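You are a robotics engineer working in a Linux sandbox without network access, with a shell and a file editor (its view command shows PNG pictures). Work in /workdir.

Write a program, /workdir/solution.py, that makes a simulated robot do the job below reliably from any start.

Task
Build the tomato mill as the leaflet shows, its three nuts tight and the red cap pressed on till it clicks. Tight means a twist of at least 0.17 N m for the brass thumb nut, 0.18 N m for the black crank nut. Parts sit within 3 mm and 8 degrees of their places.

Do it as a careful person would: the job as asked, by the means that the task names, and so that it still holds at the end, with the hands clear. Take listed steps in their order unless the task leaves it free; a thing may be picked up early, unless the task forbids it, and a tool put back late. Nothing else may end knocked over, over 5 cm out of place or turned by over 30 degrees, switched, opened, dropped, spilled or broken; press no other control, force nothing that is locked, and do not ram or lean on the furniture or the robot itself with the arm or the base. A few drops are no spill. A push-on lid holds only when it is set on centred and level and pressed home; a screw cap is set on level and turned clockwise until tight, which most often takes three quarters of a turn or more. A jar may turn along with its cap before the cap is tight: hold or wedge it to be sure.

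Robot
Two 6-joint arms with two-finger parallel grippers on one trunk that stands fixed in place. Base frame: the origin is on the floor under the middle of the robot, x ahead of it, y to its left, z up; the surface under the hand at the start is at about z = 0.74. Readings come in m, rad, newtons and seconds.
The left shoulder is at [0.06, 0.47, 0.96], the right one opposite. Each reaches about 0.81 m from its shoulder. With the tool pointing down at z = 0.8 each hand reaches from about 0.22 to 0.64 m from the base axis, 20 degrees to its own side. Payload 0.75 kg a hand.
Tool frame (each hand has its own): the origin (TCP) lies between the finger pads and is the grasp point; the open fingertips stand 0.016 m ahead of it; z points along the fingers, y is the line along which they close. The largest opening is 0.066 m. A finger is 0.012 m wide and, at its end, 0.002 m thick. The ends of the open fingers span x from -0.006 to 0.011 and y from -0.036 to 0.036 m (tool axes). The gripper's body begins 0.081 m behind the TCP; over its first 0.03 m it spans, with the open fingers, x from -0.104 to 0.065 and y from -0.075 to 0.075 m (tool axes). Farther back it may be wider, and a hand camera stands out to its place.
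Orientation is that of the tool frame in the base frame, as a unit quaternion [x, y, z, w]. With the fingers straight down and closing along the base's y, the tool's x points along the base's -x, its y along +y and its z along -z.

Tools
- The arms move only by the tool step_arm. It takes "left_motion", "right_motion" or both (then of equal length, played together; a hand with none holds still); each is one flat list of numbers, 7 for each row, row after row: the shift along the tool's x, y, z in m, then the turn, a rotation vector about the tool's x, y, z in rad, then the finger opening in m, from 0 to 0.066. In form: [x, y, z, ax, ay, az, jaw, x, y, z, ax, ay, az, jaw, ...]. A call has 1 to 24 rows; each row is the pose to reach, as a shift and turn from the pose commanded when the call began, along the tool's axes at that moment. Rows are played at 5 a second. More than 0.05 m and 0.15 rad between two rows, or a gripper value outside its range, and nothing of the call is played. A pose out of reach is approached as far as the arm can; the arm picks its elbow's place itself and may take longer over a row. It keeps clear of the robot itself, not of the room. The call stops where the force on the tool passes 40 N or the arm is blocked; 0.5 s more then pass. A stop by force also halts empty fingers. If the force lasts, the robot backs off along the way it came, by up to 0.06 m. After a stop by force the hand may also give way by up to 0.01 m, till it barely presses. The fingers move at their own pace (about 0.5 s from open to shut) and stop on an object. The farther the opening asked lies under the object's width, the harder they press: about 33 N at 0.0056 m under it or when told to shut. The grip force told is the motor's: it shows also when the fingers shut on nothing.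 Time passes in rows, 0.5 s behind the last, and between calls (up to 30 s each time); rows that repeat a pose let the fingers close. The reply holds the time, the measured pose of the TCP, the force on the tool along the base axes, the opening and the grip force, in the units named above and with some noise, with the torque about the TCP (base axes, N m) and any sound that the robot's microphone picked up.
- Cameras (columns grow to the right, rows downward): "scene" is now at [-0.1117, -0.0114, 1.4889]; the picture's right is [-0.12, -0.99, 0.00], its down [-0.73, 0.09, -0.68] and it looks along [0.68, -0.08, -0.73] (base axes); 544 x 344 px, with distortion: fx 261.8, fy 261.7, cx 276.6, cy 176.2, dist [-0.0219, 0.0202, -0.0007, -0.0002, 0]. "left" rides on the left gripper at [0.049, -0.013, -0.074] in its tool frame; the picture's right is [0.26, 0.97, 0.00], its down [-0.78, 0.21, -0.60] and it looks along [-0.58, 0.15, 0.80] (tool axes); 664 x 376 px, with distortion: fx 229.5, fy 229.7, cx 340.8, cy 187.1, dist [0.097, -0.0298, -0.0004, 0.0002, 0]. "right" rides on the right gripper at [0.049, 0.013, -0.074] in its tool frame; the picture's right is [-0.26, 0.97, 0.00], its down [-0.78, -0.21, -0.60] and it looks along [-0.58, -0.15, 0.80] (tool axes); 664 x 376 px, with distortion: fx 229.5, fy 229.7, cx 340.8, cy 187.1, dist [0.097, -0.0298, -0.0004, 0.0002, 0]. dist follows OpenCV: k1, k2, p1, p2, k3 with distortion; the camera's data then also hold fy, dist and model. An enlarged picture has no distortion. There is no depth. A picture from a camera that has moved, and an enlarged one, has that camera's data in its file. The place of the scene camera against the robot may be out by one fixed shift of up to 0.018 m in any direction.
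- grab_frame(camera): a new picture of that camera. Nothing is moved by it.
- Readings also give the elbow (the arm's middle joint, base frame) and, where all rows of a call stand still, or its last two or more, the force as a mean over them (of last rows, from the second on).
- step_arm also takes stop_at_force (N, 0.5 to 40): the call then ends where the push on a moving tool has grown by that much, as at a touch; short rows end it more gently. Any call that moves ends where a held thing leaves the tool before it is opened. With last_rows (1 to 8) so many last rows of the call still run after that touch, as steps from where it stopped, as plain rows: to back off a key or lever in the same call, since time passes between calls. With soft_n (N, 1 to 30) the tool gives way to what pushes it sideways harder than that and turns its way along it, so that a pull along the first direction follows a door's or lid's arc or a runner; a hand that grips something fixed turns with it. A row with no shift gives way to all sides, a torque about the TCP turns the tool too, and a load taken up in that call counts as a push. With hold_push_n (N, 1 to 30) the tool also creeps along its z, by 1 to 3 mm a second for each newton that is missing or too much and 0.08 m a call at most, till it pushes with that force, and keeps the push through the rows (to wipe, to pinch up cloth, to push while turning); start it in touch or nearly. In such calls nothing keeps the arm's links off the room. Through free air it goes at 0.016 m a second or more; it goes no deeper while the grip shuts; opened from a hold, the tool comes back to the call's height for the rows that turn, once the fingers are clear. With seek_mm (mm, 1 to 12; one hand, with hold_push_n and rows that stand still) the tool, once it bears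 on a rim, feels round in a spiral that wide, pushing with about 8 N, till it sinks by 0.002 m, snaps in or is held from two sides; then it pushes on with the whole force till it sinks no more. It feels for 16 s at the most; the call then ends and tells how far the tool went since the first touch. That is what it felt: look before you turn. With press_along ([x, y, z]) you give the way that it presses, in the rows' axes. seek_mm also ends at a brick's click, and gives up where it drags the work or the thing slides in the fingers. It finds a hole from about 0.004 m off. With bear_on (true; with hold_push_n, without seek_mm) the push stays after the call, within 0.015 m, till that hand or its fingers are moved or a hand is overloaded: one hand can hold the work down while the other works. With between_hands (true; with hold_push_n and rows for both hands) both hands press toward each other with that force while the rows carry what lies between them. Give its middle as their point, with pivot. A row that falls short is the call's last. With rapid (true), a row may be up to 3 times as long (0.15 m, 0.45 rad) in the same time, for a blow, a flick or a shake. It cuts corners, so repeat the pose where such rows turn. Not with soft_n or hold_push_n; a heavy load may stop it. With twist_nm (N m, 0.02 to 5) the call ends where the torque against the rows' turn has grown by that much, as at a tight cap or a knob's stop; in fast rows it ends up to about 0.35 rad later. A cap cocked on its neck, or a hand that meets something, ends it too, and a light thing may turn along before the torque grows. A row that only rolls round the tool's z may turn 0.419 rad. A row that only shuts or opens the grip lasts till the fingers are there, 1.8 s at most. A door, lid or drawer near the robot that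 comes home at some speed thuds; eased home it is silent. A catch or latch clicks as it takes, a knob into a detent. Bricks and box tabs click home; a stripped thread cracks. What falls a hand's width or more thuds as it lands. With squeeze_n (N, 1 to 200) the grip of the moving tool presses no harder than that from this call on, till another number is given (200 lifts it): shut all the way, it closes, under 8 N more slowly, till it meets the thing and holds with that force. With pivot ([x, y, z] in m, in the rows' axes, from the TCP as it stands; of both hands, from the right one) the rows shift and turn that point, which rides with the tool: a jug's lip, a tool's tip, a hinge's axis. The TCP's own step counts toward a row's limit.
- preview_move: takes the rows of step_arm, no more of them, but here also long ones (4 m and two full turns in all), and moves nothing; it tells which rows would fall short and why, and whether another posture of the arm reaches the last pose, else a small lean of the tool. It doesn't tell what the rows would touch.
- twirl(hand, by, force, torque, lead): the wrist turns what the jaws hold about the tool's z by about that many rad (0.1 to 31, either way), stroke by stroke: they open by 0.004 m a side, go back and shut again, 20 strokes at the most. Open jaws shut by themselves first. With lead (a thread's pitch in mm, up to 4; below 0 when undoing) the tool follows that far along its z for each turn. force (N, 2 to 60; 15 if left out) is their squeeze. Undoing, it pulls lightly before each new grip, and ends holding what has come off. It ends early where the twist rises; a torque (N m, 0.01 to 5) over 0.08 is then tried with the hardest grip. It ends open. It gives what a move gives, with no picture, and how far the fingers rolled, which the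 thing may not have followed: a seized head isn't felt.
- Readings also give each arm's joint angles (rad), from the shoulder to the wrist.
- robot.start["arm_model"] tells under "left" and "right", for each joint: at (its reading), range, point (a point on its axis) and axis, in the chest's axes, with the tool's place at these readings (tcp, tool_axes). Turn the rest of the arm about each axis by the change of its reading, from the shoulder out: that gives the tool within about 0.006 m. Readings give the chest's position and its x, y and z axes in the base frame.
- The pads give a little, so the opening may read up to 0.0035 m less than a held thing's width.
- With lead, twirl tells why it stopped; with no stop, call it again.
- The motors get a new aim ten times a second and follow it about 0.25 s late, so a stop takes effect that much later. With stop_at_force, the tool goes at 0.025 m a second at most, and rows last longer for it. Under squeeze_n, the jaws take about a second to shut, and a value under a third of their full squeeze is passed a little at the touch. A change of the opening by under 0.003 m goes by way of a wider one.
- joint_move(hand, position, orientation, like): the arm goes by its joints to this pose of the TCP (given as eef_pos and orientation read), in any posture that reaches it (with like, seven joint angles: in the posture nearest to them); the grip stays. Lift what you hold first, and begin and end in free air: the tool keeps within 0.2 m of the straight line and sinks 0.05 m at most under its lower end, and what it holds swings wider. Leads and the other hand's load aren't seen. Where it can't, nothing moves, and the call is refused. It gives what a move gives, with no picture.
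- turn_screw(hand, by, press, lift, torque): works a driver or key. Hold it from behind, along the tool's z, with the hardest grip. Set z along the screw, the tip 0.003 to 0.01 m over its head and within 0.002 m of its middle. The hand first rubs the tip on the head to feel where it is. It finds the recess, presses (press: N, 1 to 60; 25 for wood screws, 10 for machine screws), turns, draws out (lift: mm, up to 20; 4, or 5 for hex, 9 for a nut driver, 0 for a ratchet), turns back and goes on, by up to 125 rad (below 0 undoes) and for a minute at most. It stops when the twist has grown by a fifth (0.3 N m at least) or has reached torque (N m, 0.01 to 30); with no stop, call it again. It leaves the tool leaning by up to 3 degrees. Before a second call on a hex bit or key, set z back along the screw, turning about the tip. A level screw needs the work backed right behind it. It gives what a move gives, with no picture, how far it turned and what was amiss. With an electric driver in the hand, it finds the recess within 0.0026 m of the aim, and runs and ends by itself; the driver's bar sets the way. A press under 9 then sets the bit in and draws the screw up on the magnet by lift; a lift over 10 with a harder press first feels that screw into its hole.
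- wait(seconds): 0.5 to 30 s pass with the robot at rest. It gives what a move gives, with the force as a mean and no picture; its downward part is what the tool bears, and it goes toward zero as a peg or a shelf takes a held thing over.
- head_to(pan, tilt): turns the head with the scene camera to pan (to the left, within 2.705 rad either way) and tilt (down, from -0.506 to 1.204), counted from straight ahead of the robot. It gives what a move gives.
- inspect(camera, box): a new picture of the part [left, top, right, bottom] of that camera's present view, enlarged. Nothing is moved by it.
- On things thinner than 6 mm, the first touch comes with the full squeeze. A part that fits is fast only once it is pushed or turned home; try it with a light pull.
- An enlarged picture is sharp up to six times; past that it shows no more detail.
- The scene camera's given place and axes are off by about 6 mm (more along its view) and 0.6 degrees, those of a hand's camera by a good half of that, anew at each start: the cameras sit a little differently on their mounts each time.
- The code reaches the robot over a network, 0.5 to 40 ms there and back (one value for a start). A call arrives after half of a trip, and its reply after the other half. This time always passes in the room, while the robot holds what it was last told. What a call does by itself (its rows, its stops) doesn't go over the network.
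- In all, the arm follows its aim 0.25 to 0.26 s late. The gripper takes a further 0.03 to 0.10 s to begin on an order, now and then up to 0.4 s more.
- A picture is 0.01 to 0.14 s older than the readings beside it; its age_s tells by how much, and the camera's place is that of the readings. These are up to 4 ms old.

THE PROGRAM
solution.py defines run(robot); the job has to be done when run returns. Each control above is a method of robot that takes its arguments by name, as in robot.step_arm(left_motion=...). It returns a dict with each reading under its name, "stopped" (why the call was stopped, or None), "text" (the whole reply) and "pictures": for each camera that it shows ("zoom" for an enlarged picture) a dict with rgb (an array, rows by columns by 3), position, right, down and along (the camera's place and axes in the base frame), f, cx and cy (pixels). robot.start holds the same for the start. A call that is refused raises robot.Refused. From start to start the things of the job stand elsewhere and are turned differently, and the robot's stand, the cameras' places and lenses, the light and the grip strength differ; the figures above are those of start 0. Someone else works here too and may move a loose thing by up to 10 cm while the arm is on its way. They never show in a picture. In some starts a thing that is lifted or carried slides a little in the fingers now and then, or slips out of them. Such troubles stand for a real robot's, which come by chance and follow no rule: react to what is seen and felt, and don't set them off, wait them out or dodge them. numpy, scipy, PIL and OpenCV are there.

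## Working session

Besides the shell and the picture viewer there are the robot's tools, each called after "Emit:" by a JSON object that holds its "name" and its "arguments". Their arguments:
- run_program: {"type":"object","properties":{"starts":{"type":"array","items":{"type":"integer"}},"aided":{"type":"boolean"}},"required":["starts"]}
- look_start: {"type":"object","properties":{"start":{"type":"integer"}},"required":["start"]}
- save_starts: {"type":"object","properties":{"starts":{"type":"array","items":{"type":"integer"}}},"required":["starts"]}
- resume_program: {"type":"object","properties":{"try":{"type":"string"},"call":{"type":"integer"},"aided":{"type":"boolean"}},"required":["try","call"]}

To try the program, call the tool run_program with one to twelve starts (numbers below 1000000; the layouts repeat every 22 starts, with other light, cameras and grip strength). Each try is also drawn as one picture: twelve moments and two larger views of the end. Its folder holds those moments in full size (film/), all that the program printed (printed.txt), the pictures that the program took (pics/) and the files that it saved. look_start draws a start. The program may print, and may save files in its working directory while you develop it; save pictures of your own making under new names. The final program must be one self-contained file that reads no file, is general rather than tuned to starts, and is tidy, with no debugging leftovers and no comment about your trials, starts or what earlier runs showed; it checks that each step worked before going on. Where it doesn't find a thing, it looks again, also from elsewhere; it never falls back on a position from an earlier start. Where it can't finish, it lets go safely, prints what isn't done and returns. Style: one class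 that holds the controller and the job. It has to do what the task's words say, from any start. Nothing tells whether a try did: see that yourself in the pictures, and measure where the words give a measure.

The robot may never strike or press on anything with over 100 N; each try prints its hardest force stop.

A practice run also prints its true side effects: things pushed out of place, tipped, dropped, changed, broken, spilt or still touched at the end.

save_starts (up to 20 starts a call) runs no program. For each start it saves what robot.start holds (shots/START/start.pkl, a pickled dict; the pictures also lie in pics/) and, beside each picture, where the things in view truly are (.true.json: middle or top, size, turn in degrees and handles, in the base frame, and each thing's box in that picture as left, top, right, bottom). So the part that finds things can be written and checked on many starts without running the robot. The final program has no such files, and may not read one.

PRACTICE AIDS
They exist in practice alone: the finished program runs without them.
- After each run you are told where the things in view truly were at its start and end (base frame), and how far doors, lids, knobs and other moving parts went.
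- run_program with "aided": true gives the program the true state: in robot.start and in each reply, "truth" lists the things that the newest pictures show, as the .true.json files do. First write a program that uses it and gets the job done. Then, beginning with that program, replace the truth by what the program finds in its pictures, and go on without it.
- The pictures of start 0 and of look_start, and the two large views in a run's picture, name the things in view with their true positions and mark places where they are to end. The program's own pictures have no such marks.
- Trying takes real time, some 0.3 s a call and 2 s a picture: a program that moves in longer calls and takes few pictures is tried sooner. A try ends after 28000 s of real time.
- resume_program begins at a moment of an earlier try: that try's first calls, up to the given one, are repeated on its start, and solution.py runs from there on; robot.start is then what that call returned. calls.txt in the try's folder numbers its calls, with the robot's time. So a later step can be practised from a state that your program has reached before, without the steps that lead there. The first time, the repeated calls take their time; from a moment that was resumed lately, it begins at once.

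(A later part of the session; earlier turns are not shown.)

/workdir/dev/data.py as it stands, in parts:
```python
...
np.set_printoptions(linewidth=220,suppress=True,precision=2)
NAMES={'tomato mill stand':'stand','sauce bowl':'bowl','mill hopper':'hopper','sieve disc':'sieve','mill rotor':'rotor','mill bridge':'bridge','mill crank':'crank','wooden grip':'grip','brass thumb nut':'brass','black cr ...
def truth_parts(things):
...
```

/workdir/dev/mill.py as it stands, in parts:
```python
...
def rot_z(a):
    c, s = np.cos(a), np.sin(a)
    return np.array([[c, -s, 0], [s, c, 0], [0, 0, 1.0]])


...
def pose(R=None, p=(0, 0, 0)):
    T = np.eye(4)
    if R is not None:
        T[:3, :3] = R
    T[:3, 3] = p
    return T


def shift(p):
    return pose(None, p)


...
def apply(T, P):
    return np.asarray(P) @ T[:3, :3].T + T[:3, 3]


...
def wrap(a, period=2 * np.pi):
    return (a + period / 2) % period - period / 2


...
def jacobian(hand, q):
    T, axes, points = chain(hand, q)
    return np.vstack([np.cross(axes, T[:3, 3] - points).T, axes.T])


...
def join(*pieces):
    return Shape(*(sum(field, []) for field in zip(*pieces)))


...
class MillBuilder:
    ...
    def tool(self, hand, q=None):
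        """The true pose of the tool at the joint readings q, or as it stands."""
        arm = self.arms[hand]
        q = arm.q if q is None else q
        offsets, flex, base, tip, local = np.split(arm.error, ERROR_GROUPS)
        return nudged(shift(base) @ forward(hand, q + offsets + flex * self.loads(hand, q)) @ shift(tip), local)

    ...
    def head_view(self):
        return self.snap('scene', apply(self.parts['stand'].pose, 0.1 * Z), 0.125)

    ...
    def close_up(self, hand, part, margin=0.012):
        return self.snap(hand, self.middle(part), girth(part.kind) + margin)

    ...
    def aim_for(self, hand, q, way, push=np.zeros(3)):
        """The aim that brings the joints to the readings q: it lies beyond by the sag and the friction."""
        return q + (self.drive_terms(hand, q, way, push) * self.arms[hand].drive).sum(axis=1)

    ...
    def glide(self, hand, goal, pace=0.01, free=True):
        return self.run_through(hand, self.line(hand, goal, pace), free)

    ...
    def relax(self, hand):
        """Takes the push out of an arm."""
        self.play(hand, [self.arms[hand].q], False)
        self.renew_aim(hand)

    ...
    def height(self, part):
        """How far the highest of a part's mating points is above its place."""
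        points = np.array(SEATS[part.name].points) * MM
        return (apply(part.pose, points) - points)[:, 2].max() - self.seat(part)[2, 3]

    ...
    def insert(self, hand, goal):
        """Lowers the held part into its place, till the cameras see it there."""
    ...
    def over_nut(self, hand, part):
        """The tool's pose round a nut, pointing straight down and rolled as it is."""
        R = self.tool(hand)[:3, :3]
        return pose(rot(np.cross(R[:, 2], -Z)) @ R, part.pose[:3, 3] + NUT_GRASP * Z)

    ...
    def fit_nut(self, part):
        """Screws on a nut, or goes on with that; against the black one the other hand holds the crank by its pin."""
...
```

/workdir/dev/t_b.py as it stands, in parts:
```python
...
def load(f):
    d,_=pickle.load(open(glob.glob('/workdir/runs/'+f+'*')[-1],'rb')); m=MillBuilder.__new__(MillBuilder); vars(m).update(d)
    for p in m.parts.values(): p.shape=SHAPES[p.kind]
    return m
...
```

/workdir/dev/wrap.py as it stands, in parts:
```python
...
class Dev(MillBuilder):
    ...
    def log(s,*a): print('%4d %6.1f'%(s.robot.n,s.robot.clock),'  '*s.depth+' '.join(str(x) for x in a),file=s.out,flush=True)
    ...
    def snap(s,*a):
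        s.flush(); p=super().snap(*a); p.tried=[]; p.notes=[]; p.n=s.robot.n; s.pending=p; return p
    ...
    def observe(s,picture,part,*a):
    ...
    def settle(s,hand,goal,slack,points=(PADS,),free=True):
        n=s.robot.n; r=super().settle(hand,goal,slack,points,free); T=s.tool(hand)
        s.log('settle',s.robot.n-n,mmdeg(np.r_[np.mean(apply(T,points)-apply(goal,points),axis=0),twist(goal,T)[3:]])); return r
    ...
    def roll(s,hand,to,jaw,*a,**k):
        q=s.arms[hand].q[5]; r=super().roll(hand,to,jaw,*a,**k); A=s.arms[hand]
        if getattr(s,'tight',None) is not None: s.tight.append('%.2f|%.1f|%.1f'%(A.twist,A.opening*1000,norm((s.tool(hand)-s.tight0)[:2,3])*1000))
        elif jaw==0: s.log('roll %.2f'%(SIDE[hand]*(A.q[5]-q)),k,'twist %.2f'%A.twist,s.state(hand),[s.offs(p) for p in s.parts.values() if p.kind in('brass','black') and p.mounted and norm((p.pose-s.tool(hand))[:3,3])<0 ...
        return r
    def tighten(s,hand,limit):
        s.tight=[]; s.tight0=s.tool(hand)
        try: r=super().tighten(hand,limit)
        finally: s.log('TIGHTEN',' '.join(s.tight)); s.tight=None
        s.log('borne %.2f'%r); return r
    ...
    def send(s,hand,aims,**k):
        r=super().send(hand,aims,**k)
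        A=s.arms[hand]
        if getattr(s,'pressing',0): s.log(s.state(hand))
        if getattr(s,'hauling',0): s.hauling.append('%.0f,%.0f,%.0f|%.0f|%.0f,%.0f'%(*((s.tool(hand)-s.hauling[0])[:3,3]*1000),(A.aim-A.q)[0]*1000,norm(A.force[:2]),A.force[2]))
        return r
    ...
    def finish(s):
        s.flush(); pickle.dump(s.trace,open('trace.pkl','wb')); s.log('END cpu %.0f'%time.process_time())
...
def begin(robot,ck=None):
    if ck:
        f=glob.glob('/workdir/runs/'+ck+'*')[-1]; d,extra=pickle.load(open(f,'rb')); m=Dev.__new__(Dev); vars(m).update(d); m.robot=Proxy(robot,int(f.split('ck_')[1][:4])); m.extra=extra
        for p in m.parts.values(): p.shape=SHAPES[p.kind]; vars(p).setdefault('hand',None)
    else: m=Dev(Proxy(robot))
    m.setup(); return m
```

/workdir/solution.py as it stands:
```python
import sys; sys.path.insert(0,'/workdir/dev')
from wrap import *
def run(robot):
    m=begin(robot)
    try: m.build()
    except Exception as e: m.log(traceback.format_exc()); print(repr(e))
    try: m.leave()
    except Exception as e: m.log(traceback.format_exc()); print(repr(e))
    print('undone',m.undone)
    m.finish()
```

```bash
cd /workdir; for s in 29 36 35 33; do grep -E "TIGHTEN|borne" runs/031_start$s/log.txt | sed 's/  */ /g' | cut -c1-260; echo; done; W=200 ./lg 031_start17 834 862 | sed 's/  */ /g'; grep -c EXAMINED runs/031_start*/log.txt | tr '\n' ' '
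```

```text
 714 954.6 TIGHTEN 0.05|38.0|0.3 0.12|24.1|0.3 0.09|23.8|0.4 0.20|23.5|1.1 0.27|23.5|0.9 0.28|23.5|0.4 0.22|23.8|1.0 0.13|23.5|2.3 0.23|23.2|3.5
 714 954.6 borne 0.23
 725 965.7 TIGHTEN 0.06|38.3|0.4 0.01|23.8|0.7 0.18|24.1|0.6 0.11|23.8|0.6 0.11|23.5|0.7 0.27|23.5|0.8 0.26|23.8|1.3 0.12|23.5|2.7
 725 965.7 borne 0.21
 825 1133.2 TIGHTEN 0.03|38.0|0.5 0.08|24.1|0.5 0.12|23.8|0.5 0.19|23.5|0.3 0.22|23.5|0.5 0.29|23.5|0.8 0.29|23.8|1.7 0.04|23.5|3.1 0.17|23.2|4.6
 825 1133.2 borne 0.26
 837 1145.2 TIGHTEN 0.06|38.0|0.6 0.11|23.8|0.9 0.21|24.1|0.6 0.13|24.1|1.4 0.13|23.5|0.7 0.25|23.5|0.7 0.26|23.8|1.1 0.05|23.8|2.5 0.14|23.2|4.0
 837 1145.2 borne 0.20
 845 1153.3 TIGHTEN 0.06|38.0|0.8 0.15|23.5|0.9 0.25|23.8|1.6 0.12|23.5|2.6 0.23|23.2|3.8
 845 1153.3 borne 0.19
 852 1159.8 TIGHTEN 0.05|38.3|1.1 0.12|23.5|0.4 0.30|23.8|0.7 0.22|23.8|1.8 0.20|23.2|2.8
 852 1159.8 borne 0.25
1042 1469.6 TIGHTEN 0.06|38.0|0.7 0.07|26.4|0.9 0.18|26.4|0.8 0.22|26.4|0.7 0.20|26.4|0.7 0.20|26.4|0.7 0.20|26.4|0.7 0.23|26.4|0.8 0.24|26.4|0.7 0.24|26.4|0.8 0.23|26.4|0.7 0.29|26.4|0.8 0.29|26.4|0.8 0.27|26.4|1.0 0.28|26.4|1.0 0.32|26.4|1.1 0.29|26.4|1.1 0.
1042 1469.6 borne 0.32

 707 991.8 TIGHTEN 0.08|38.5|0.2 0.06|23.8|0.5 0.21|23.5|0.8 0.27|23.5|1.1 0.27|24.0|1.9 0.15|23.3|3.4
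 707 991.8 borne 0.19
 717 1002.2 TIGHTEN 0.07|38.5|0.4 0.04|24.0|0.6 0.16|23.3|0.8 0.29|23.5|0.9 0.30|24.0|1.5 0.16|23.5|2.8 0.27|23.1|3.8
 717 1002.2 borne 0.23
 727 1012.5 TIGHTEN 0.05|38.3|0.7 -0.01|23.8|0.8 0.18|23.5|0.8 0.30|23.5|0.4 0.24|24.0|1.4 0.25|23.5|2.7 0.22|23.1|4.1
 727 1012.5 borne 0.25
 820 1176.1 TIGHTEN 0.03|38.5|0.3 0.06|23.5|0.2 0.26|23.5|0.2 0.33|23.5|0.4
 820 1176.1 borne 0.30
 999 1459.8 TIGHTEN 0.03|38.5|0.8 0.01|26.4|0.5 0.17|26.4|0.6 0.17|26.4|0.9 0.18|26.4|1.2 0.15|26.4|1.6 0.22|26.4|1.7 0.17|26.4|1.8 0.22|26.4|2.0 0.21|26.4|2.4 0.23|26.4|2.5 0.28|26.4|2.6 0.26|26.4|2.6 0.22|26.4|2.6 0.24|26.4|2.7 0.32|26.4|2.7
 999 1459.8 borne 0.29

 891 1222.6 TIGHTEN 0.06|37.7|0.9 0.12|23.8|1.0 0.21|23.6|1.0 0.19|23.1|1.0 0.29|23.1|1.1 0.38|23.1|1.2
 891 1222.6 borne 0.32
 989 1395.2 TIGHTEN 0.02|38.2|0.7 0.08|23.8|0.5 0.32|23.8|0.5
 989 1395.2 borne 0.30
1168 1681.6 TIGHTEN 0.04|38.2|0.2 0.09|26.4|0.2 0.15|26.4|0.5 0.13|26.4|0.7 0.17|26.4|0.9 0.18|26.4|1.4 0.15|26.4|1.6 0.22|26.4|1.8 0.18|26.4|2.1 0.18|26.4|2.5 0.24|26.4|2.7 0.22|26.2|3.1
1168 1681.6 borne 0.20
1182 1695.4 TIGHTEN 0.05|38.2|0.5 0.01|26.7|1.0 0.27|26.7|1.2 0.23|26.7|1.3 0.23|26.7|1.6 0.20|26.5|1.8 0.22|26.2|2.0 0.27|26.2|2.1 0.27|26.2|2.2 0.30|26.2|2.2 0.41|26.2|2.5
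1182 1695.4 borne 0.36

 717 964.5 TIGHTEN 0.05|38.2|0.3 0.07|23.8|0.7 0.26|24.0|0.7 0.14|23.6|0.5 0.22|23.3|0.4 0.33|23.3|0.4
 717 964.5 borne 0.28
 812 1131.1 TIGHTEN 0.07|38.2|1.1 0.11|24.0|0.6 0.20|23.8|0.2 0.16|23.3|0.3 0.26|23.1|0.2 0.36|23.3|0.2
 812 1131.1 borne 0.29
 986 1404.5 TIGHTEN 0.06|37.6|0.6 0.10|26.7|0.5 0.17|26.7|0.5 0.23|26.7|0.5 0.15|26.4|0.5 0.22|26.2|0.4 0.21|26.2|0.3 0.25|26.2|0.3 0.25|26.2|0.2 0.20|26.2|0.3 0.19|26.2|0.3 0.24|26.2|0.4 0.27|26.0|0.5 0.31|26.0|0.5 0.29|26.2|0.7 0.23|26.2|0.7 0.52|26.2|0.7
 986 1404.5 borne 0.46

834 start_nut right [-2.7 2.7]
835 roll 5.32 {'twist_nm': 0.15} twist 0.04 off [0.5 0.9 5.3] tilt 0.5 yaw -21.2 F [-0.3 1.2 2.7] w 25.9 []
836 see r black*0 0.83/188 -0.7 -0.4 -1.3 1.1 0.1 0; hopper 0.96/137 ; sieve 0.95/41 ; rotor 0.79/66 -0.1 0.4 -0.2 -0 -0.1 -7.4; bridge 0.99/67 ; crank 1.00/124 1.2 0.1 0.3 0 -0.1 -0.4
837 see l hopper 0.98/319 ; bridge 1.00/118 ; brass 0.87/62 -0.2 -2.5 -1 0 -0.1 -0; crank 0.80/194 ; black*0 0.95/122 -0.9 -2.5 -1.5 -0.4 -0.1 0
837 seen off [-0.3 0.7 4.8] tilt 0.3 yaw -13.9 F [-0.3 1.2 2.7] w 25.9
840 screw black nut right [-2.7 2.7]
843 see r black*0 0.81/225 -1.1 0.2 -0.9 -0.8 -0.3 0.1
845 settle 3 [-0.2 -0.2 0.2 -0.6 0.1 0. ]
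846 roll 5.38 {'twist_nm': 0.08} twist 0.10 F [ 1.6 2.8 -0.1] w 26.6 ['off [-0.2 0.1 4.8] tilt 0.7 yaw -14.0']
848 TROUBLE Astray the black nut does not show on its thread
848 see r NO black*1 0.82/225 -2.3 0.7 -0.2 -0.4 -2.1 0.1
848 back_off left
852 back_off right
857 see s stand 0.91/326 -2.2 0.6 3.3 -0 0.2 0.2; bowl 0.94/110 1.8 -0.1 -2.8 0 -0.1 0; hopper 0.91/254 0.9 -0.3 -1.5 -0 -0 -0; sieve 0.83/30 0.6 -0.4 -1 -0 0 0; rotor 0.71/98 -3.8 0.4 4.1 0 0.1 -0.3
857 mount black nut
runs/031_start17/log.txt:1 runs/031_start19/log.txt:3 runs/031_start24/log.txt:0 runs/031_start25/log.txt:1 runs/031_start26/log.txt:0 runs/031_start29/log.txt:0 runs/031_start30/log.txt:0 runs/031_start31/log.txt:1 runs/031_start32/log.txt:1 runs/031_start33/log.txt:1 runs/031_start35/log.txt:0 runs/031_start36/log.txt:2 
```

```bash
cd /workdir; cat > dev/t_sinks.py <<'E'
import sys,re,glob; sys.path.insert(0,'/workdir/dev')
for f in sorted(glob.glob('/workdir/runs/%s*/log.txt'%sys.argv[1])):
    part=None; D={}
    for l in open(f):
        m=re.search(r'^\s*\d+\s+\S+ +mount (.*)',l)
        if m: part=m.group(1).strip(); D.setdefault(part,[])
        if ' sink off' in l: D[part].append(''.join('%s '%round(float(x)) for x in re.findall(r'W[-\d.]+,[-\d.]+,([-\d.]+)\|',l)).strip() or '.')
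    print(f[-15:-8],' '.join('%s[%s]'%(k[:6],'/'.join(v)) for k,v in D.items() if v!=['.']))
E
python dev/t_sinks.py 031; python - <<'E'
import sys; sys.path.insert(0,'/workdir/dev')
from wrap import *
for run in sorted(glob.glob('/workdir/runs/031*')):
    o=[]
    for n in ('mount_rotor','mount_bridge'):
        f=glob.glob(run+'/ck_*_%s.pkl'%n)
        if not f: continue
        P=pickle.load(open(f[-1],'rb'))[0]['parts']; S=inv(P['stand'].pose)
        o.append([(apply(S@P[k].pose,[0,0,z])[:2]*1000).round(1) for k,z in(('hopper',0),('sieve',0),('rotor',0),('rotor',0.072))])
    print(run[-7:],*o[0],' | ',*o[-1])
E
W=200 ./lg 031_start35 650 770 | grep -v -E " see | settle" | sed 's/  */ /g'
```

```text
start17 bridge[12 13 12/13 13 8]
start19 cap[1]
start24 rotor[16 5] black [6]
start25 bowl[././.] first [6] black [10 10 10/.]
start26 bowl[./.] bridge[11 10 9 9 9/13 13 12/12 1] first [6] crank[3]
start29 bowl[./.] first [6] crank[./4 3 3]
start30 first [6]
start31 bridge[13 13 13/11]
start32 bridge[]
start33 bowl[./4 4 4] bridge[10 6 5 6 6/.] grip[33 6]
start35 bowl[./.] hopper[19] bridge[13 13 13/12 12 12/13 12 12/13 13 13/13 13 13/13 13 12/13 13 13/13 12 12/12 12 11/17 17 16/13 12]
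start36 bowl[./.] bridge[11 11 2] first [6]
start17 [ 0.9 -0.6] [ 0.5 -0.9] [-0.9 -1.3] [-0.9 -1. ]  |  [ 0.5 -0.7] [ 0.3 -0.9] [-1.3 -1. ] [-1.1 -1. ]
start19 [ 1.1 -1.1] [ 1.9 -1.4] [ 2.  -1.7] [ 1.9 -1.6]  |  [ 1.2 -1. ] [ 1.7 -1.4] [ 2.  -1.5] [ 1.7 -1.5]
start24 [ 0.6 -0.7] [-0.3 -1.1] [-0.5 -1.6] [-0.3 -1.5]  |  [ 0.6 -0.7] [-0.3 -1. ] [-0.4 -1.8] [-0.2 -1.5]
start25 [ 0.3 -1. ] [ 0.3 -1.4] [-0.7 -1.4] [-0.8 -1.4]  |  [-0.1 -1. ] [-0.  -1.3] [-1.1 -1.3] [-0.7 -1.2]
start26 [-0.  -0.8] [-1. -1.] [-1.9 -1.7] [-1.9 -1.6]  |  [-0.6 -0.8] [-1.5 -1.1] [-2.1 -1.7] [-1.9 -1.2]
start29 [-0.7 -0.5] [-1.5 -0.4] [-1.5 -0. ] [-1.  0.]  |  [-0.9 -0.6] [-1.4 -0.7] [-1.6  0.1] [-1.2  0. ]
start30 [-0.5  0.8] [-0.6  1. ] [0.5 1.2] [0.8 1.1]  |  [-0.2  0.8] [-0.1  1.2] [1.  1.3] [1.  1.1]
start31 [ 0.7 -0.1] [-0.1  0.1] [ 0.2 -1.1] [-0.1 -1.4]  |  [ 0.6 -0.2] [ 0.1 -0.2] [ 0.1 -1.7] [-0.1 -1.5]
start32 [ 0.1 -0.7] [-0.8 -0.1] [-1.6  0.3] [-1.1  0.5]  |  [ 0.1 -0.7] [-0.8 -0.1] [-1.6  0.3] [-1.1  0.5]
start33 [-0.6 -0.8] [-1.3 -0.3] [-2.   0.2] [-1.9  0.4]  |  [-0.9 -0.6] [-1.2 -0.3] [-2.4  0.2] [-2.   0.6]
start35 [ 1.1 -0.4] [ 1.5 -0.6] [ 1.5 -1.1] [ 1.4 -0.7]  |  [ 1.2 -0.3] [ 1.7 -1. ] [ 1.3 -1.6] [ 1.2 -2.1]
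start36 [ 0.4 -1. ] [-0.7 -1.5] [-0.8 -2. ] [-0.8 -2.1]  |  [ 0.1 -1. ] [-0.7 -1.5] [-1.  -1.9] [-0.9 -1.7]
650 TROUBLE Trouble the bridge does not go into its place
650 back_off left
653 back_off right
658 put_down right [ 572.8 -450.7 739.9] 0.0353
668 mount bridge
668 fetch bridge
668 pick bridge right G(tilt 0.30)
680 -> T(1.1 right G(tilt 0.30))
680 approach right [-0. -0. 0.]
692 seen off [-2.3 2.3 49.1] tilt 5.2 yaw 0.2 F [-2.8 -3.4 -1.6] w 23.3
692 -> .
692 insert right .
696 seen off [-0. 0.3 25.4] tilt 0.2 yaw 0.1 F [-1.5 -2.6 -0.1] w 23.3
715 sink off [ 0.5 -0.4 21.2] tilt 0.3 yaw 0.1 F [-1.6 -3.3 -1.4] w 23.3 :: 0.2,-0.6,21.3|-1 -0.3,-0.1,21.2|-1 v0.5,-0.5,20.0|-0 0.6,-0.5,20.0|-1 1.0,-0.1,20.1|-2 0.1,-0.6,20.0|-1 v0.4,-0.1,19.5|-2 v
718 seen off [ 1. 0.6 12.9] tilt 2.6 yaw 0.6 F [2.7 2.6 7.2] w 23.3
725 seen off [ 1.6 0.7 27.7] tilt 0.1 yaw -0.2 F [ 3.1 4.5 -0.9] w 23.3
744 sink off [-0.7 -0.4 25. ] tilt 0.7 yaw 0.1 F [-0.8 -1.4 0.3] w 23.3 :: v-0.1,0.1,23.7|-0 v0.4,-0.0,22.3|0 v-0.1,-1.2,19.5|-2 0.8,0.2,19.4|0 0.8,0.0,19.3|-0 0.7,0.0,19.1|-0 0.6,0.0,19.0|-1 v0.8,0.
747 seen off [ 0.4 0.4 13.3] tilt 3.4 yaw 0.6 F [-0.2 0.9 4.6] w 23.3
754 seen off [ 1.1 0.2 27. ] tilt 0.3 yaw 0.0 F [ 3.9 5.6 -1.7] w 23.3
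```

```bash
cd /workdir; ls runs/031_start24/ck*black*; cat > dev/play.py <<'E'
import sys; sys.path.insert(0,'/workdir/dev')
from wrap import *
class Done(Exception): pass
def run(robot):
    m=begin(robot,'031_start24/ck_*_fetch_black_nut')
    part=m.parts['black nut']; plan=m.extra['result']; m.fetch=lambda p:plan
    def screw(part,hand,rolls):
        arm=m.arms[hand]; other=OTHER[hand]
        def d(tag):
            m.head_view(); t={x['name']:x for x in m.robot.truth}
            if 'mill rotor' not in t: m.snap(hand); t.update({x['name']:x for x in m.robot.truth})
            try: s='d %.0f crank %.0f nut %.0f'%(wrap(t['mill crank']['yaw']-t['mill rotor']['yaw'],90),t['mill crank']['yaw'],wrap(t['black crank nut']['yaw']-t['mill rotor']['yaw'],360))
            except KeyError: s='?'
            m.log('##',tag,s,'twist %.2f'%arm.twist,'F',arm.force.round(1),'Fo',m.arms[other].force.round(1))
        def grab(at):
            m.roll(hand,at,NUT_OPENING); m.observe(m.close_up(hand,part),part,THREAD_DOUBTS); m.settle(hand,m.over_nut(hand,part),2.5); m.roll(hand,at,0)
        def turn(by,push=0,pace=0.2,**k):
            if push: m.send(hand,[m.aim_for(hand,arm.q,np.sign(-jacobian(hand,arm.q)[2].round(1))*[1,1,1,1,1,0],-push*Z)]*2)
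            a=SIDE[hand]*arm.q[5]; r=m.roll(hand,SIDE[hand]*arm.aim[5]+by,0,pace,**k); t=SIDE[hand]*arm.q[5]-a
            part.pose=shift(-Z*PITCH*t/(2*np.pi))@part.pose; d('turn %.2f (%.2f) push %d'%(by,t,push))
            if push or r['stopped']: m.relax(hand)
            return r['stopped']
        d('start')
        # can a push keep the rotor still?
        for push in (0,8,15):
            grab(-1.0); turn(-0.7); turn(0.15); turn(1.5,push)
        for _ in range(12):
            grab(rolls[0])
            if turn(rolls[1]-rolls[0],0,0.41 if m.height(part)>0.0018 else 0.2,twist_nm=0.08): break
        m.log('## SNUG'); grab(0.5); total=0
        for _ in range(7): turn(-0.25)
        m.log('## again with push'); turn(0.15)
        for _ in range(4): turn(0.5,12)
        m.log('## crank turned against the held nut')
        hub=m.parts['crank'].pose[:3,3]; start=m.tool(other); pin=apply(start,PADS)
        for a in (-0.1,-0.2,-0.3,0.0):
            goal=shift((rot_z(a)-np.eye(3))@(pin-hub))@start; m.glide(other,goal,0.003,False); m.settle(other,goal,4,free=False); d('crank %.1f'%a)
        grab(-2.0); m.tighten(hand,2.7); d('tight')
        m.roll(hand,SIDE[hand]*arm.aim[5],NUT_OPENING); d('let go'); raise Done()
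    m.screw=screw
    try: m.fit_nut(part)
    except Done: pass
    except Exception as e: m.log(traceback.format_exc()); print(repr(e))
    m.finish(); print(''.join(l.split('##')[1] for l in open('log.txt') if '##' in l))
E
cp dev/play.py solution.py; python -c "import solution"
```

```text
runs/031_start24/ck_0779_fetch_black_nut.pkl
runs/031_start24/ck_0892_mount_black_nut.pkl
```

```bash
cd /workdir && ls && wc -l src/*.py && cat dev/play.py && cat build.sh
```

```text
__pycache__
build.sh
dev
lg
mont.py
pics
runs
shots
solution.py
src
start0
v
   197 src/a_geometry.py
   175 src/b_shapes.py
   163 src/c_vision.py
   149 src/d_grasps.py
   111 src/e_tables.py
   123 src/f_find.py
   192 src/g_class.py
   260 src/h_look.py
   318 src/i_plan.py
   178 src/j_move.py
   301 src/k_hands.py
   259 src/m_job.py
  2426 total
import sys; sys.path.insert(0,'/workdir/dev')
from wrap import *
class Done(Exception): pass
def run(robot):
    m=begin(robot,'031_start24/ck_*_fetch_black_nut')
    part=m.parts['black nut']; plan=m.extra['result']; m.fetch=lambda p:plan
    def screw(part,hand,rolls):
        arm=m.arms[hand]; other=OTHER[hand]
        def d(tag):
            m.head_view(); t={x['name']:x for x in m.robot.truth}
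            if 'mill rotor' not in t: m.snap(hand); t.update({x['name']:x for x in m.robot.truth})
            try: s='d %.0f crank %.0f nut %.0f'%(wrap(t['mill crank']['yaw']-t['mill rotor']['yaw'],90),t['mill crank']['yaw'],wrap(t['black crank nut']['yaw']-t['mill rotor']['yaw'],360))
            except KeyError: s='?'
            m.log('##',tag,s,'twist %.2f'%arm.twist,'F',arm.force.round(1),'Fo',m.arms[other].force.round(1))
        def grab(at):
            m.roll(hand,at,NUT_OPENING); m.observe(m.close_up(hand,part),part,THREAD_DOUBTS); m.settle(hand,m.over_nut(hand,part),2.5); m.roll(hand,at,0)
        def turn(by,push=0,pace=0.2,**k):
            if push: m.send(hand,[m.aim_for(hand,arm.q,np.sign(-jacobian(hand,arm.q)[2].round(1))*[1,1,1,1,1,0],-push*Z)]*2)
            a=SIDE[hand]*arm.q[5]; r=m.roll(hand,SIDE[hand]*arm.aim[5]+by,0,pace,**k); t=SIDE[hand]*arm.q[5]-a
            part.pose=shift(-Z*PITCH*t/(2*np.pi))@part.pose; d('turn %.2f (%.2f) push %d'%(by,t,push))
            if push or r['stopped']: m.relax(hand)
            return r['stopped']
        d('start')
        # can a push keep the rotor still?
        for push in (0,8,15):
            grab(-1.0); turn(-0.7); turn(0.15); turn(1.5,push)
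        for _ in range(12):
            grab(rolls[0])
            if turn(rolls[1]-rolls[0],0,0.41 if m.height(part)>0.0018 else 0.2,twist_nm=0.08): break
        m.log('## SNUG'); grab(0.5); total=0
        for _ in range(7): turn(-0.25)
        m.log('## again with push'); turn(0.15)
        for _ in range(4): turn(0.5,12)
        m.log('## crank turned against the held nut')
        hub=m.parts['crank'].pose[:3,3]; start=m.tool(other); pin=apply(start,PADS)
        for a in (-0.1,-0.2,-0.3,0.0):
            goal=shift((rot_z(a)-np.eye(3))@(pin-hub))@start; m.glide(other,goal,0.003,False); m.settle(other,goal,4,free=False); d('crank %.1f'%a)
        grab(-2.0); m.tighten(hand,2.7); d('tight')
        m.roll(hand,SIDE[hand]*arm.aim[5],NUT_OPENING); d('let go'); raise Done()
    m.screw=screw
    try: m.fit_nut(part)
    except Done: pass
    except Exception as e: m.log(traceback.format_exc()); print(repr(e))
    m.finish(); print(''.join(l.split('##')[1] for l in open('log.txt') if '##' in l))
#!/bin/bash
cd /workdir; cat src/[a-y]_*.py > dev/mill.py; python -c "import sys; sys.path.insert(0,'dev'); import mill"
```

```bash
cd /workdir && cat src/m_job.py
```

```text
    # ------------------------------------------------------------ the job

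    def move_aside(self, part, site):
        """Moves a part to a better place on the table, if there is a way to."""
        _, plan, spot = self.choose_spot(part, site)
        if plan:
            part.visited.append(part.pose[:3, 3])
            self.pick(part, plan.hand, plan.grasp)
            self.put_down(plan.hand, spot, plan.grasp.opening)
        return plan is not None

    def drag_stand(self, site):
        """Pulls the stand some way toward a site by one of its posts."""
        stand = self.parts['stand']
        hand, grasp, by = self.choose_drag(site)
        self.park(OTHER[hand])
        self.take_hold(stand, hand, grasp)
        post = apply(stand.pose @ grasp.pose, PADS)
        moved = self.haul(hand, by)
        self.set_jaw(hand, grasp.opening)
        # The far post stays about where it was.
        lever_arm = 2 * (post - stand.pose[:3, 3])
        turn = wrap(heading(lever_arm + moved) - heading(lever_arm))
        last = stand.pose
        self.lay(stand, nudged(last, np.r_[moved, 0, 0, turn], post), 8)
        self.follow_stand(last)
        self.withdraw(hand)
        if not self.observe(self.snap(hand), stand):
            raise Astray(stand, 'is not where it was pulled to')

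    def handy(self, part, site):
        plan = self.mounting(part, part.pose, site)
        return plan is not None and plan.cost < 8

    def share_out(self, site):
        """Settles who turns the black nut; the crank will point to the other hand. Gives the site so turned."""
        stand, (one, two) = self.parts['stand'], (part for part in self.parts.values() if part.kind == 'brass')
        self.worker = min(SIDE, key=lambda hand: max(norm((site[:3, 3] - shoulder(hand))[:2]), 0.54)
                          + 0.001 * norm(self.parts['black nut'].pose[:3, 3] - shoulder(hand)))
        if site[1, 0] * SIDE[self.worker] < 0:
            site, stand.pose = site @ spin(np.pi), stand.pose @ spin(np.pi)
        # Each stud gets the brass nut that lies nearer to its side.
        if (one.pose - two.pose)[1, 3] * site[1, 0] < 0:
            one.pose, two.pose, one.slot, two.slot = two.pose, one.pose, two.slot, one.slot
        return site

    def make_room(self, site):
        """Moves aside what lies in the stand's way to a site, or could not be mounted from where it lies."""
        loose = self.loose()
        for _ in range(3):
            loose = [part for part in loose if self.in_the_way(part, site) or not self.handy(part, site)]
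            for part in sorted(loose, key=lambda part: not self.in_the_way(part, site)):
                if len(part.visited) < 3:
                    self.move_aside(part, site)

    def lay_out(self):
        """Brings the stand within the arms' reach, and each part to where it can be mounted from."""
        stand = self.parts['stand']
        site = self.share_out(self.choose_site())
        for drags in range(10):
            off = max(norm((stand.pose - site) @ [s * STUD * MM, 0, 0, 1]) for s in (1, -1))
            if workability(stand.pose) > 0.002 and off < 0.02 + 0.01 * drags:
                self.make_room(self.share_out(stand.pose))
                stand.mounted = True
                return
            if not drags or any(self.in_the_way(part, site) for part in self.loose()):
                self.make_room(site)
            self.drag_stand(site)
        raise Trouble('the stand does not come within reach')

    def fetch(self, part):
        """Takes a part in a grasp that it can be mounted with, by way of the table if need be."""
        site = self.parts['stand'].pose
        for moves in range(5):
            plan = self.mounting(part, part.pose, site)
            if plan and (plan.cost < 10 or moves):
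                self.pick(part, plan.hand, plan.grasp)
                return plan
            beside = [other for other in self.loose()
                      if norm(self.middle(other) - self.middle(part)) < KINDS[other.kind].radius + 0.17]
            beside.sort(key=lambda other: norm(self.middle(other) - self.middle(part)))
            if not any(self.move_aside(other, site) for other in beside):
                break
        raise Trouble('there is no way to bring the %s to the mill' % part.name)

    def fit_nut(self, part):
        """Screws on a nut, or goes on with that; against the black one the other hand holds the crank by its pin."""
        crank = self.parts['crank']
        if not part.mounted:
            part.fitter = self.fetch(part).hand
        hand, other = part.fitter, OTHER[part.fitter]
        place = self.seat(part)[:3, 3] + NUT_GRASP * Z
        q = self.reachable(hand, pointing(hand, place))
        hold, rolls = self.choose_hold(hand, q) if part.kind == 'black' else (None, ROLLS[[0, -1]])
        first = pointing(hand, place, roll=SIDE[hand] * (rolls[0] + 0.15))
        if part.mounted:
            self.park(other)
            self.set_jaw(hand, NUT_OPENING)
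            self.travel(hand, backed(first))
            self.observe_mill(self.snap(hand))
            self.glide(hand, self.over_nut(hand, part), 0.005)
        else:
            self.insert(hand, self.approach(hand, spin(heading((inv(self.seat(part)) @ first @ part.in_hand)[:3, 0]))))
        if hold:
            self.take_hold(crank, other, hold)
        steady = self.tool(other)
        if not part.mounted:
            self.start_nut(hand, rolls)
        self.screw(part, hand, rolls)
        if hold:
            self.settle(other, steady, 4, free=False)
            self.set_jaw(other, hold.opening)
            self.withdraw(other)
            self.move_group([crank], np.zeros(6), spread(0.3, 0.3, 0.5, 1, 1.5, 2))
        self.withdraw(hand)

    def mount(self, part):
        """Puts a part into its place and makes sure that it is there."""
        if not self.parts['stand'].mounted:
            self.lay_out()
        if part.kind in ('brass', 'black'):
            self.fit_nut(part)
        else:
            plan = self.fetch(part)
            goal, self.sound = self.approach(plan.hand, plan.turn), ''
            self.insert(plan.hand, goal)
            if part.kind == 'cap':
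                self.press(plan.hand)
            self.release(plan.hand, plan.grasp.opening)
            self.withdraw(plan.hand)
        if not self.sits(part):
            raise Trouble('the %s does not sit in its place' % part.name)
        self.undone.remove(part.name)

    def crank_angle(self):
        return wrap(heading(self.parts['crank'].pose[:3, 0]) - heading(self.parts['stand'].pose[:3, 0]), np.pi)

    def turn_crank(self, angles):
        """Leads the crank by its grip through some angles against the bridge."""
        grip, hub = self.parts['grip'], self.parts['crank'].pose[:3, 3]
        goal = nudged(grip.pose, np.r_[0, 0, 0, 0, 0, angles[0] - self.crank_angle()], hub)
        plan = self.transfer(grip, grip.pose, goal @ spins(0), grasps('grip'), self.obstacles(grip))
        if plan is None:
            raise Trouble('no hand can turn the crank')
        hand = plan.hand
        self.take_hold(grip, hand, plan.grasp)
        first, start, pin = self.crank_angle(), self.tool(hand), self.middle(grip)
        for wanted in angles:
            goal = shift((rot_z(wanted - first) - np.eye(3)) @ (pin - hub)) @ start
            self.glide(hand, goal, 0.003, False)
            self.settle(hand, goal, 4, free=False)
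        turned = wrap(heading(apply(self.tool(hand) @ inv(start), pin) - hub) - heading(pin - hub))
        self.relax(hand)
        self.set_jaw(hand, plan.grasp.opening)
        self.move_group(self.built(*CRANKED), np.r_[0, 0, 0, 0, 0, turned], CRANK_TURN / 10)
        self.withdraw(hand)
        self.observe_mill(self.snap(hand))

    def align_crank(self):
        """Lays the crank along the bridge. Going a little beyond first takes the rotor back, which the nut has turned."""
        for tries in range(5):
            for hand in SIDE:
                self.park(hand)
            self.observe_mill(self.head_view())
            now = self.crank_angle()
            if tries and abs(now - 0.2 * CRANK_PLAY) < 0.06:
                return self.undone.remove('last turn of the crank')
            self.turn_crank(np.clip(np.array([1, 0.2]) * CRANK_PLAY, now - 0.4, now + 0.4))
        raise Trouble('the crank does not come to lie along the bridge')

    def stand_up(self, part):
        """Stands a fallen part up again, a quarter turn at a time."""
        for _ in range(5):
            plan, goal = self.choose_turn(part)
            self.pick(part, plan.hand, plan.grasp)
            self.put_down(plan.hand, goal, plan.grasp.opening)
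            if not self.examine(part):
                raise Trouble('the %s has rolled away' % part.name)
            if part.pose[2, 2] > 0.9:
                return
        raise Trouble('the %s does not stay upright' % part.name)

    def back_off(self, hand):
        """Brings a hand into free air; what it still carries goes back onto the table."""
        arm = self.arms[hand]
        part = arm.held
        if np.abs(arm.q - PARKED).max() < 0.1:
            return
        self.relax(hand)
        if part and arm.opening > 0.001:
            if norm((part.pose - self.seat(part))[:2, 3]) < 0.02 and self.parts[SEATS[part.name].support].mounted:
                rise = SEATS[part.name].clear * MM - self.height(part)
                self.glide(hand, shift(max(rise, 0) * Z) @ self.tool(hand), 0.005)
            self.park(OTHER[hand])
            self.put_down(hand, self.choose_rest(hand), arm.opening + 0.012)
        else:
            if part:
                part.hand, part.pose, arm.held = None, None, None
            self.set_jaw(hand, arm.opening + 0.015 * (arm.jaw == 0))
            if self.clearance(hand, [arm.q], arm.opening, self.obstacles())[0] < 0.03:
                self.withdraw(hand)

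    def get_clear(self):
        for hand in sorted(SIDE, key=lambda hand: bool(self.arms[hand].held)):
            self.back_off(hand)
        if self.parts['stand'].mounted:
            self.observe_mill(self.head_view())

    def put_in_order(self, astray):
        """Looks for what is lost, and stands up what has fallen over."""
        for part in self.parts.values():
            if part.pose is None or part is astray:
                self.regain(part)
        for part in self.loose():
            if part.pose[2, 2] < 0.9:
                self.stand_up(part)

    def persist(self, step, *args):
        """Does a step; after a trouble the hands get clear, things are put in order, and the step begins anew."""
        astray, times, complaints = None, 0, []
        for attempt in range(10):
            try:
                if attempt:
                    self.get_clear()
                # What is missed on the mill gets a second look before the table is searched for it.
                self.put_in_order(astray if astray and (times > 1 or not astray.mounted) else None)
                return step(*args)
            except Trouble as trouble:
                print('Trouble:', trouble)
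                last, part = trouble, getattr(trouble, 'part', None)
                astray, times = part, times + 1 if part is astray else 1
                complaints.append(str(trouble))
                if complaints.count(str(trouble)) > (1 if isinstance(trouble, Hopeless) else 4):
                    break
        raise last

    def build(self):
        self.survey()
        self.persist(self.lay_out)
        for name in SEATS:
            self.persist(self.mount, self.parts[name])
        self.persist(self.align_crank)

    def leave(self):
        """Gets both hands empty and clear of the work."""
        for hand in sorted(SIDE, key=lambda hand: bool(self.arms[hand].held)):
            with suppress(Trouble):
                self.back_off(hand)
                self.park(hand)


def run(robot):
    builder = MillBuilder(robot)
    try:
        builder.build()
    except Trouble as trouble:
        print('Giving up:', trouble)
    builder.leave()
    print('Not done: ' + ', '.join(builder.undone) if builder.undone else 'The mill is built.')
```

Emit:
{"name": "resume_program", "arguments": {"try": "031_start24", "call": 779, "aided": true}}

```text
start 24: the program ran to its end; ended at 1386 s after 208 calls; force stops 0; side effects: mill crank is still touched; picture: runs/032_start24/film.png
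truly, at the start (base frame, m): tomato mill stand middle [0.456, -0.065, 0.819], turned 93.0 degrees; sauce bowl middle [0.356, 0.148, 0.766], turned -85.0 degrees; mill hopper middle [0.392, -0.422, 0.773], turned -92.0 degrees; sieve disc middle [0.439, 0.391, 0.75], turned -43.0 degrees; mill rotor middle [0.485, 0.138, 0.786], turned -2.0 degrees; mill bridge middle [0.29, -0.119, 0.745], turned -94.0 degrees; mill crank middle [0.599, -0.132, 0.767], turned -47.0 degrees; wooden grip middle [0.659, 0.222, 0.758], turned -171.0 degrees; brass thumb nut middle [0.344, 0.01, 0.746], turned 158.0 degrees; brass thumb nut middle [0.582, -0.057, 0.746], turned 125.0 degrees; black crank nut middle [0.618, -0.366, 0.747], turned 16.0 degrees
truly, at the end (base frame, m): tomato mill stand middle [0.373, -0.048, 0.819], turned 84.0 degrees; sauce bowl middle [0.374, -0.049, 0.78], turned -128.0 degrees; mill hopper middle [0.374, -0.047, 0.845], turned 84.0 degrees; sieve disc middle [0.373, -0.047, 0.825], turned -19.0 degrees; mill rotor middle [0.373, -0.046, 0.867], turned -109.0 degrees; mill bridge middle [0.373, -0.047, 0.883], turned -96.0 degrees; mill crank middle [0.377, -0.018, 0.92], turned 80.0 degrees; wooden grip middle [0.659, 0.222, 0.758], turned -171.0 degrees; brass thumb nut middle [0.383, 0.046, 0.894], turned -100.0 degrees; brass thumb nut middle [0.363, -0.141, 0.894], turned -66.0 degrees; black crank nut middle [0.372, -0.046, 0.908], turned 107.0 degrees; tomato mill leaflet middle [0.763, -0.112, 0.873], turned -88.0 degrees
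 F [-1.8 -1.7  1.1] Fo [ 0.  -0.1  1.5]
 turn 0.15 (0.13) push 0 d 0 crank 83 nut -42 twist 0.09 F [ 0.3 -0.1  2.2] Fo [0.  0.  2.1]
 turn 1.50 (1.48) push 15 d 1 crank 83 nut -126 twist 0.10 F [ 0.1  0.6 10.5] Fo [0.1 0.2 1.2]
 turn 5.40 (5.38) push 0 d 9 crank 82 nut -65 twist 0.08 F [0.2 2.1 0.2] Fo [1.2 0.7 1.9]
 turn 5.40 (5.38) push 0 d 9 crank 81 nut -10 twist 0.10 F [2.3 4.7 1.7] Fo [0.6 0.8 2.1]
 turn 5.40 (5.39) push 0 d 9 crank 81 nut 45 twist 0.13 F [-0.5 -0.6  0.4] Fo [-0.1  0.1  1. ]
 turn 5.40 (5.38) push 0 d 9 crank 81 nut 100 twist 0.11 F [-0.9 -0.1 -0.7] Fo [0.  1.3 0.9]
 turn 5.40 (5.38) push 0 d 9 crank 81 nut 155 twist 0.07 F [ 1.7  1.3 -0.1] Fo [-0.2  0.5  1.6]
 turn 5.40 (3.88) push 0 d 9 crank 83 nut -68 twist -0.18 F [2.4 2.8 1.2] Fo [-1.4  1.4  1.9]
 SNUG
 turn -0.25 (-0.24) push 0 d 9 crank 84 nut -54 twist -0.14 F [ 0.8  0.5 -0.9] Fo [-2.   1.5  0.4]
 turn -0.25 (-0.25) push 0 d 9 crank 84 nut -40 twist -0.16 F [-2.8 -3.1 -0.8] Fo [-0.9  1.7  0.4]
 turn -0.25 (-0.25) push 0 d 9 crank 84 nut -26 twist -0.12 F [-3.5 -5.  -0.2] Fo [-0.1  0.6  1. ]
 turn -0.25 (-0.25) push 0 d 8 crank 83 nut -11 twist -0.07 F [-1.9 -2.7  0. ] Fo [-1.4 -0.3  0.3]
 turn -0.25 (-0.25) push 0 d 8 crank 83 nut 3 twist -0.08 F [-2.8 -2.7  0.5] Fo [-1.2 -1.1  0.3]
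 turn -0.25 (-0.25) push 0 d 8 crank 83 nut 18 twist -0.07 F [2.2 2.8 1.1] Fo [-0.3 -0.8  1.4]
 turn -0.25 (-0.24) push 0 d 7 crank 83 nut 31 twist -0.07 F [-1.5 -0.6  0.7] Fo [-0.1 -0.6 -0.8]
 again with push
 turn 0.15 (0.13) push 0 d 8 crank 83 nut 24 twist 0.11 F [2.  2.2 0.4] Fo [-0.8 -0.3  0.5]
 turn 0.50 (0.48) push 12 d 8 crank 83 nut -3 twist 0.12 F [-2.5 -3.2  6.7] Fo [ 0.  -0.7 -1.1]
 turn 0.50 (0.48) push 12 d 8 crank 83 nut -31 twist 0.13 F [ 0.1 -1.2  8.1] Fo [ 0.8 -1.1 -0.9]
 turn 0.50 (0.48) push 12 d 8 crank 83 nut -58 twist 0.17 F [ 2.9  3.4 11.7] Fo [ 0.3 -2.3 -0.1]
 turn 0.50 (0.48) push 12 d 8 crank 83 nut -86 twist 0.23 F [-1.  -0.6  7.7] Fo [ 0.2 -1.8  0.1]
 crank turned against the held nut
 crank -0.1 d 8 crank 79 nut -82 twist -0.14 F [-1.7 -2.   0.7] Fo [ 0.1 -0.5 -2.5]
 crank -0.2 d 9 crank 74 nut -76 twist -0.16 F [-0.8 -1.9  0.2] Fo [ 0.6  1.  -0.8]
 crank -0.3 d 8 crank 69 nut -72 twist -0.17 F [-1.  -2.2  0. ] Fo [-1.3  1.2 -0.6]
 crank 0.0 d 8 crank 79 nut -81 twist 0.06 F [-1.9 -1.8  0.7] Fo [ 4.9 -3.8 -3.4]
 tight d 9 crank 80 nut -144 twist 0.32 F [1.5 1.5 1.1] Fo [ 3.9 -4.  -4.4]
 let go d 9 crank 80 nut -144 twist 0.07 F [ 1.6  0.3 -0.1] Fo [ 2.2 -2.8 -3.4]
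```

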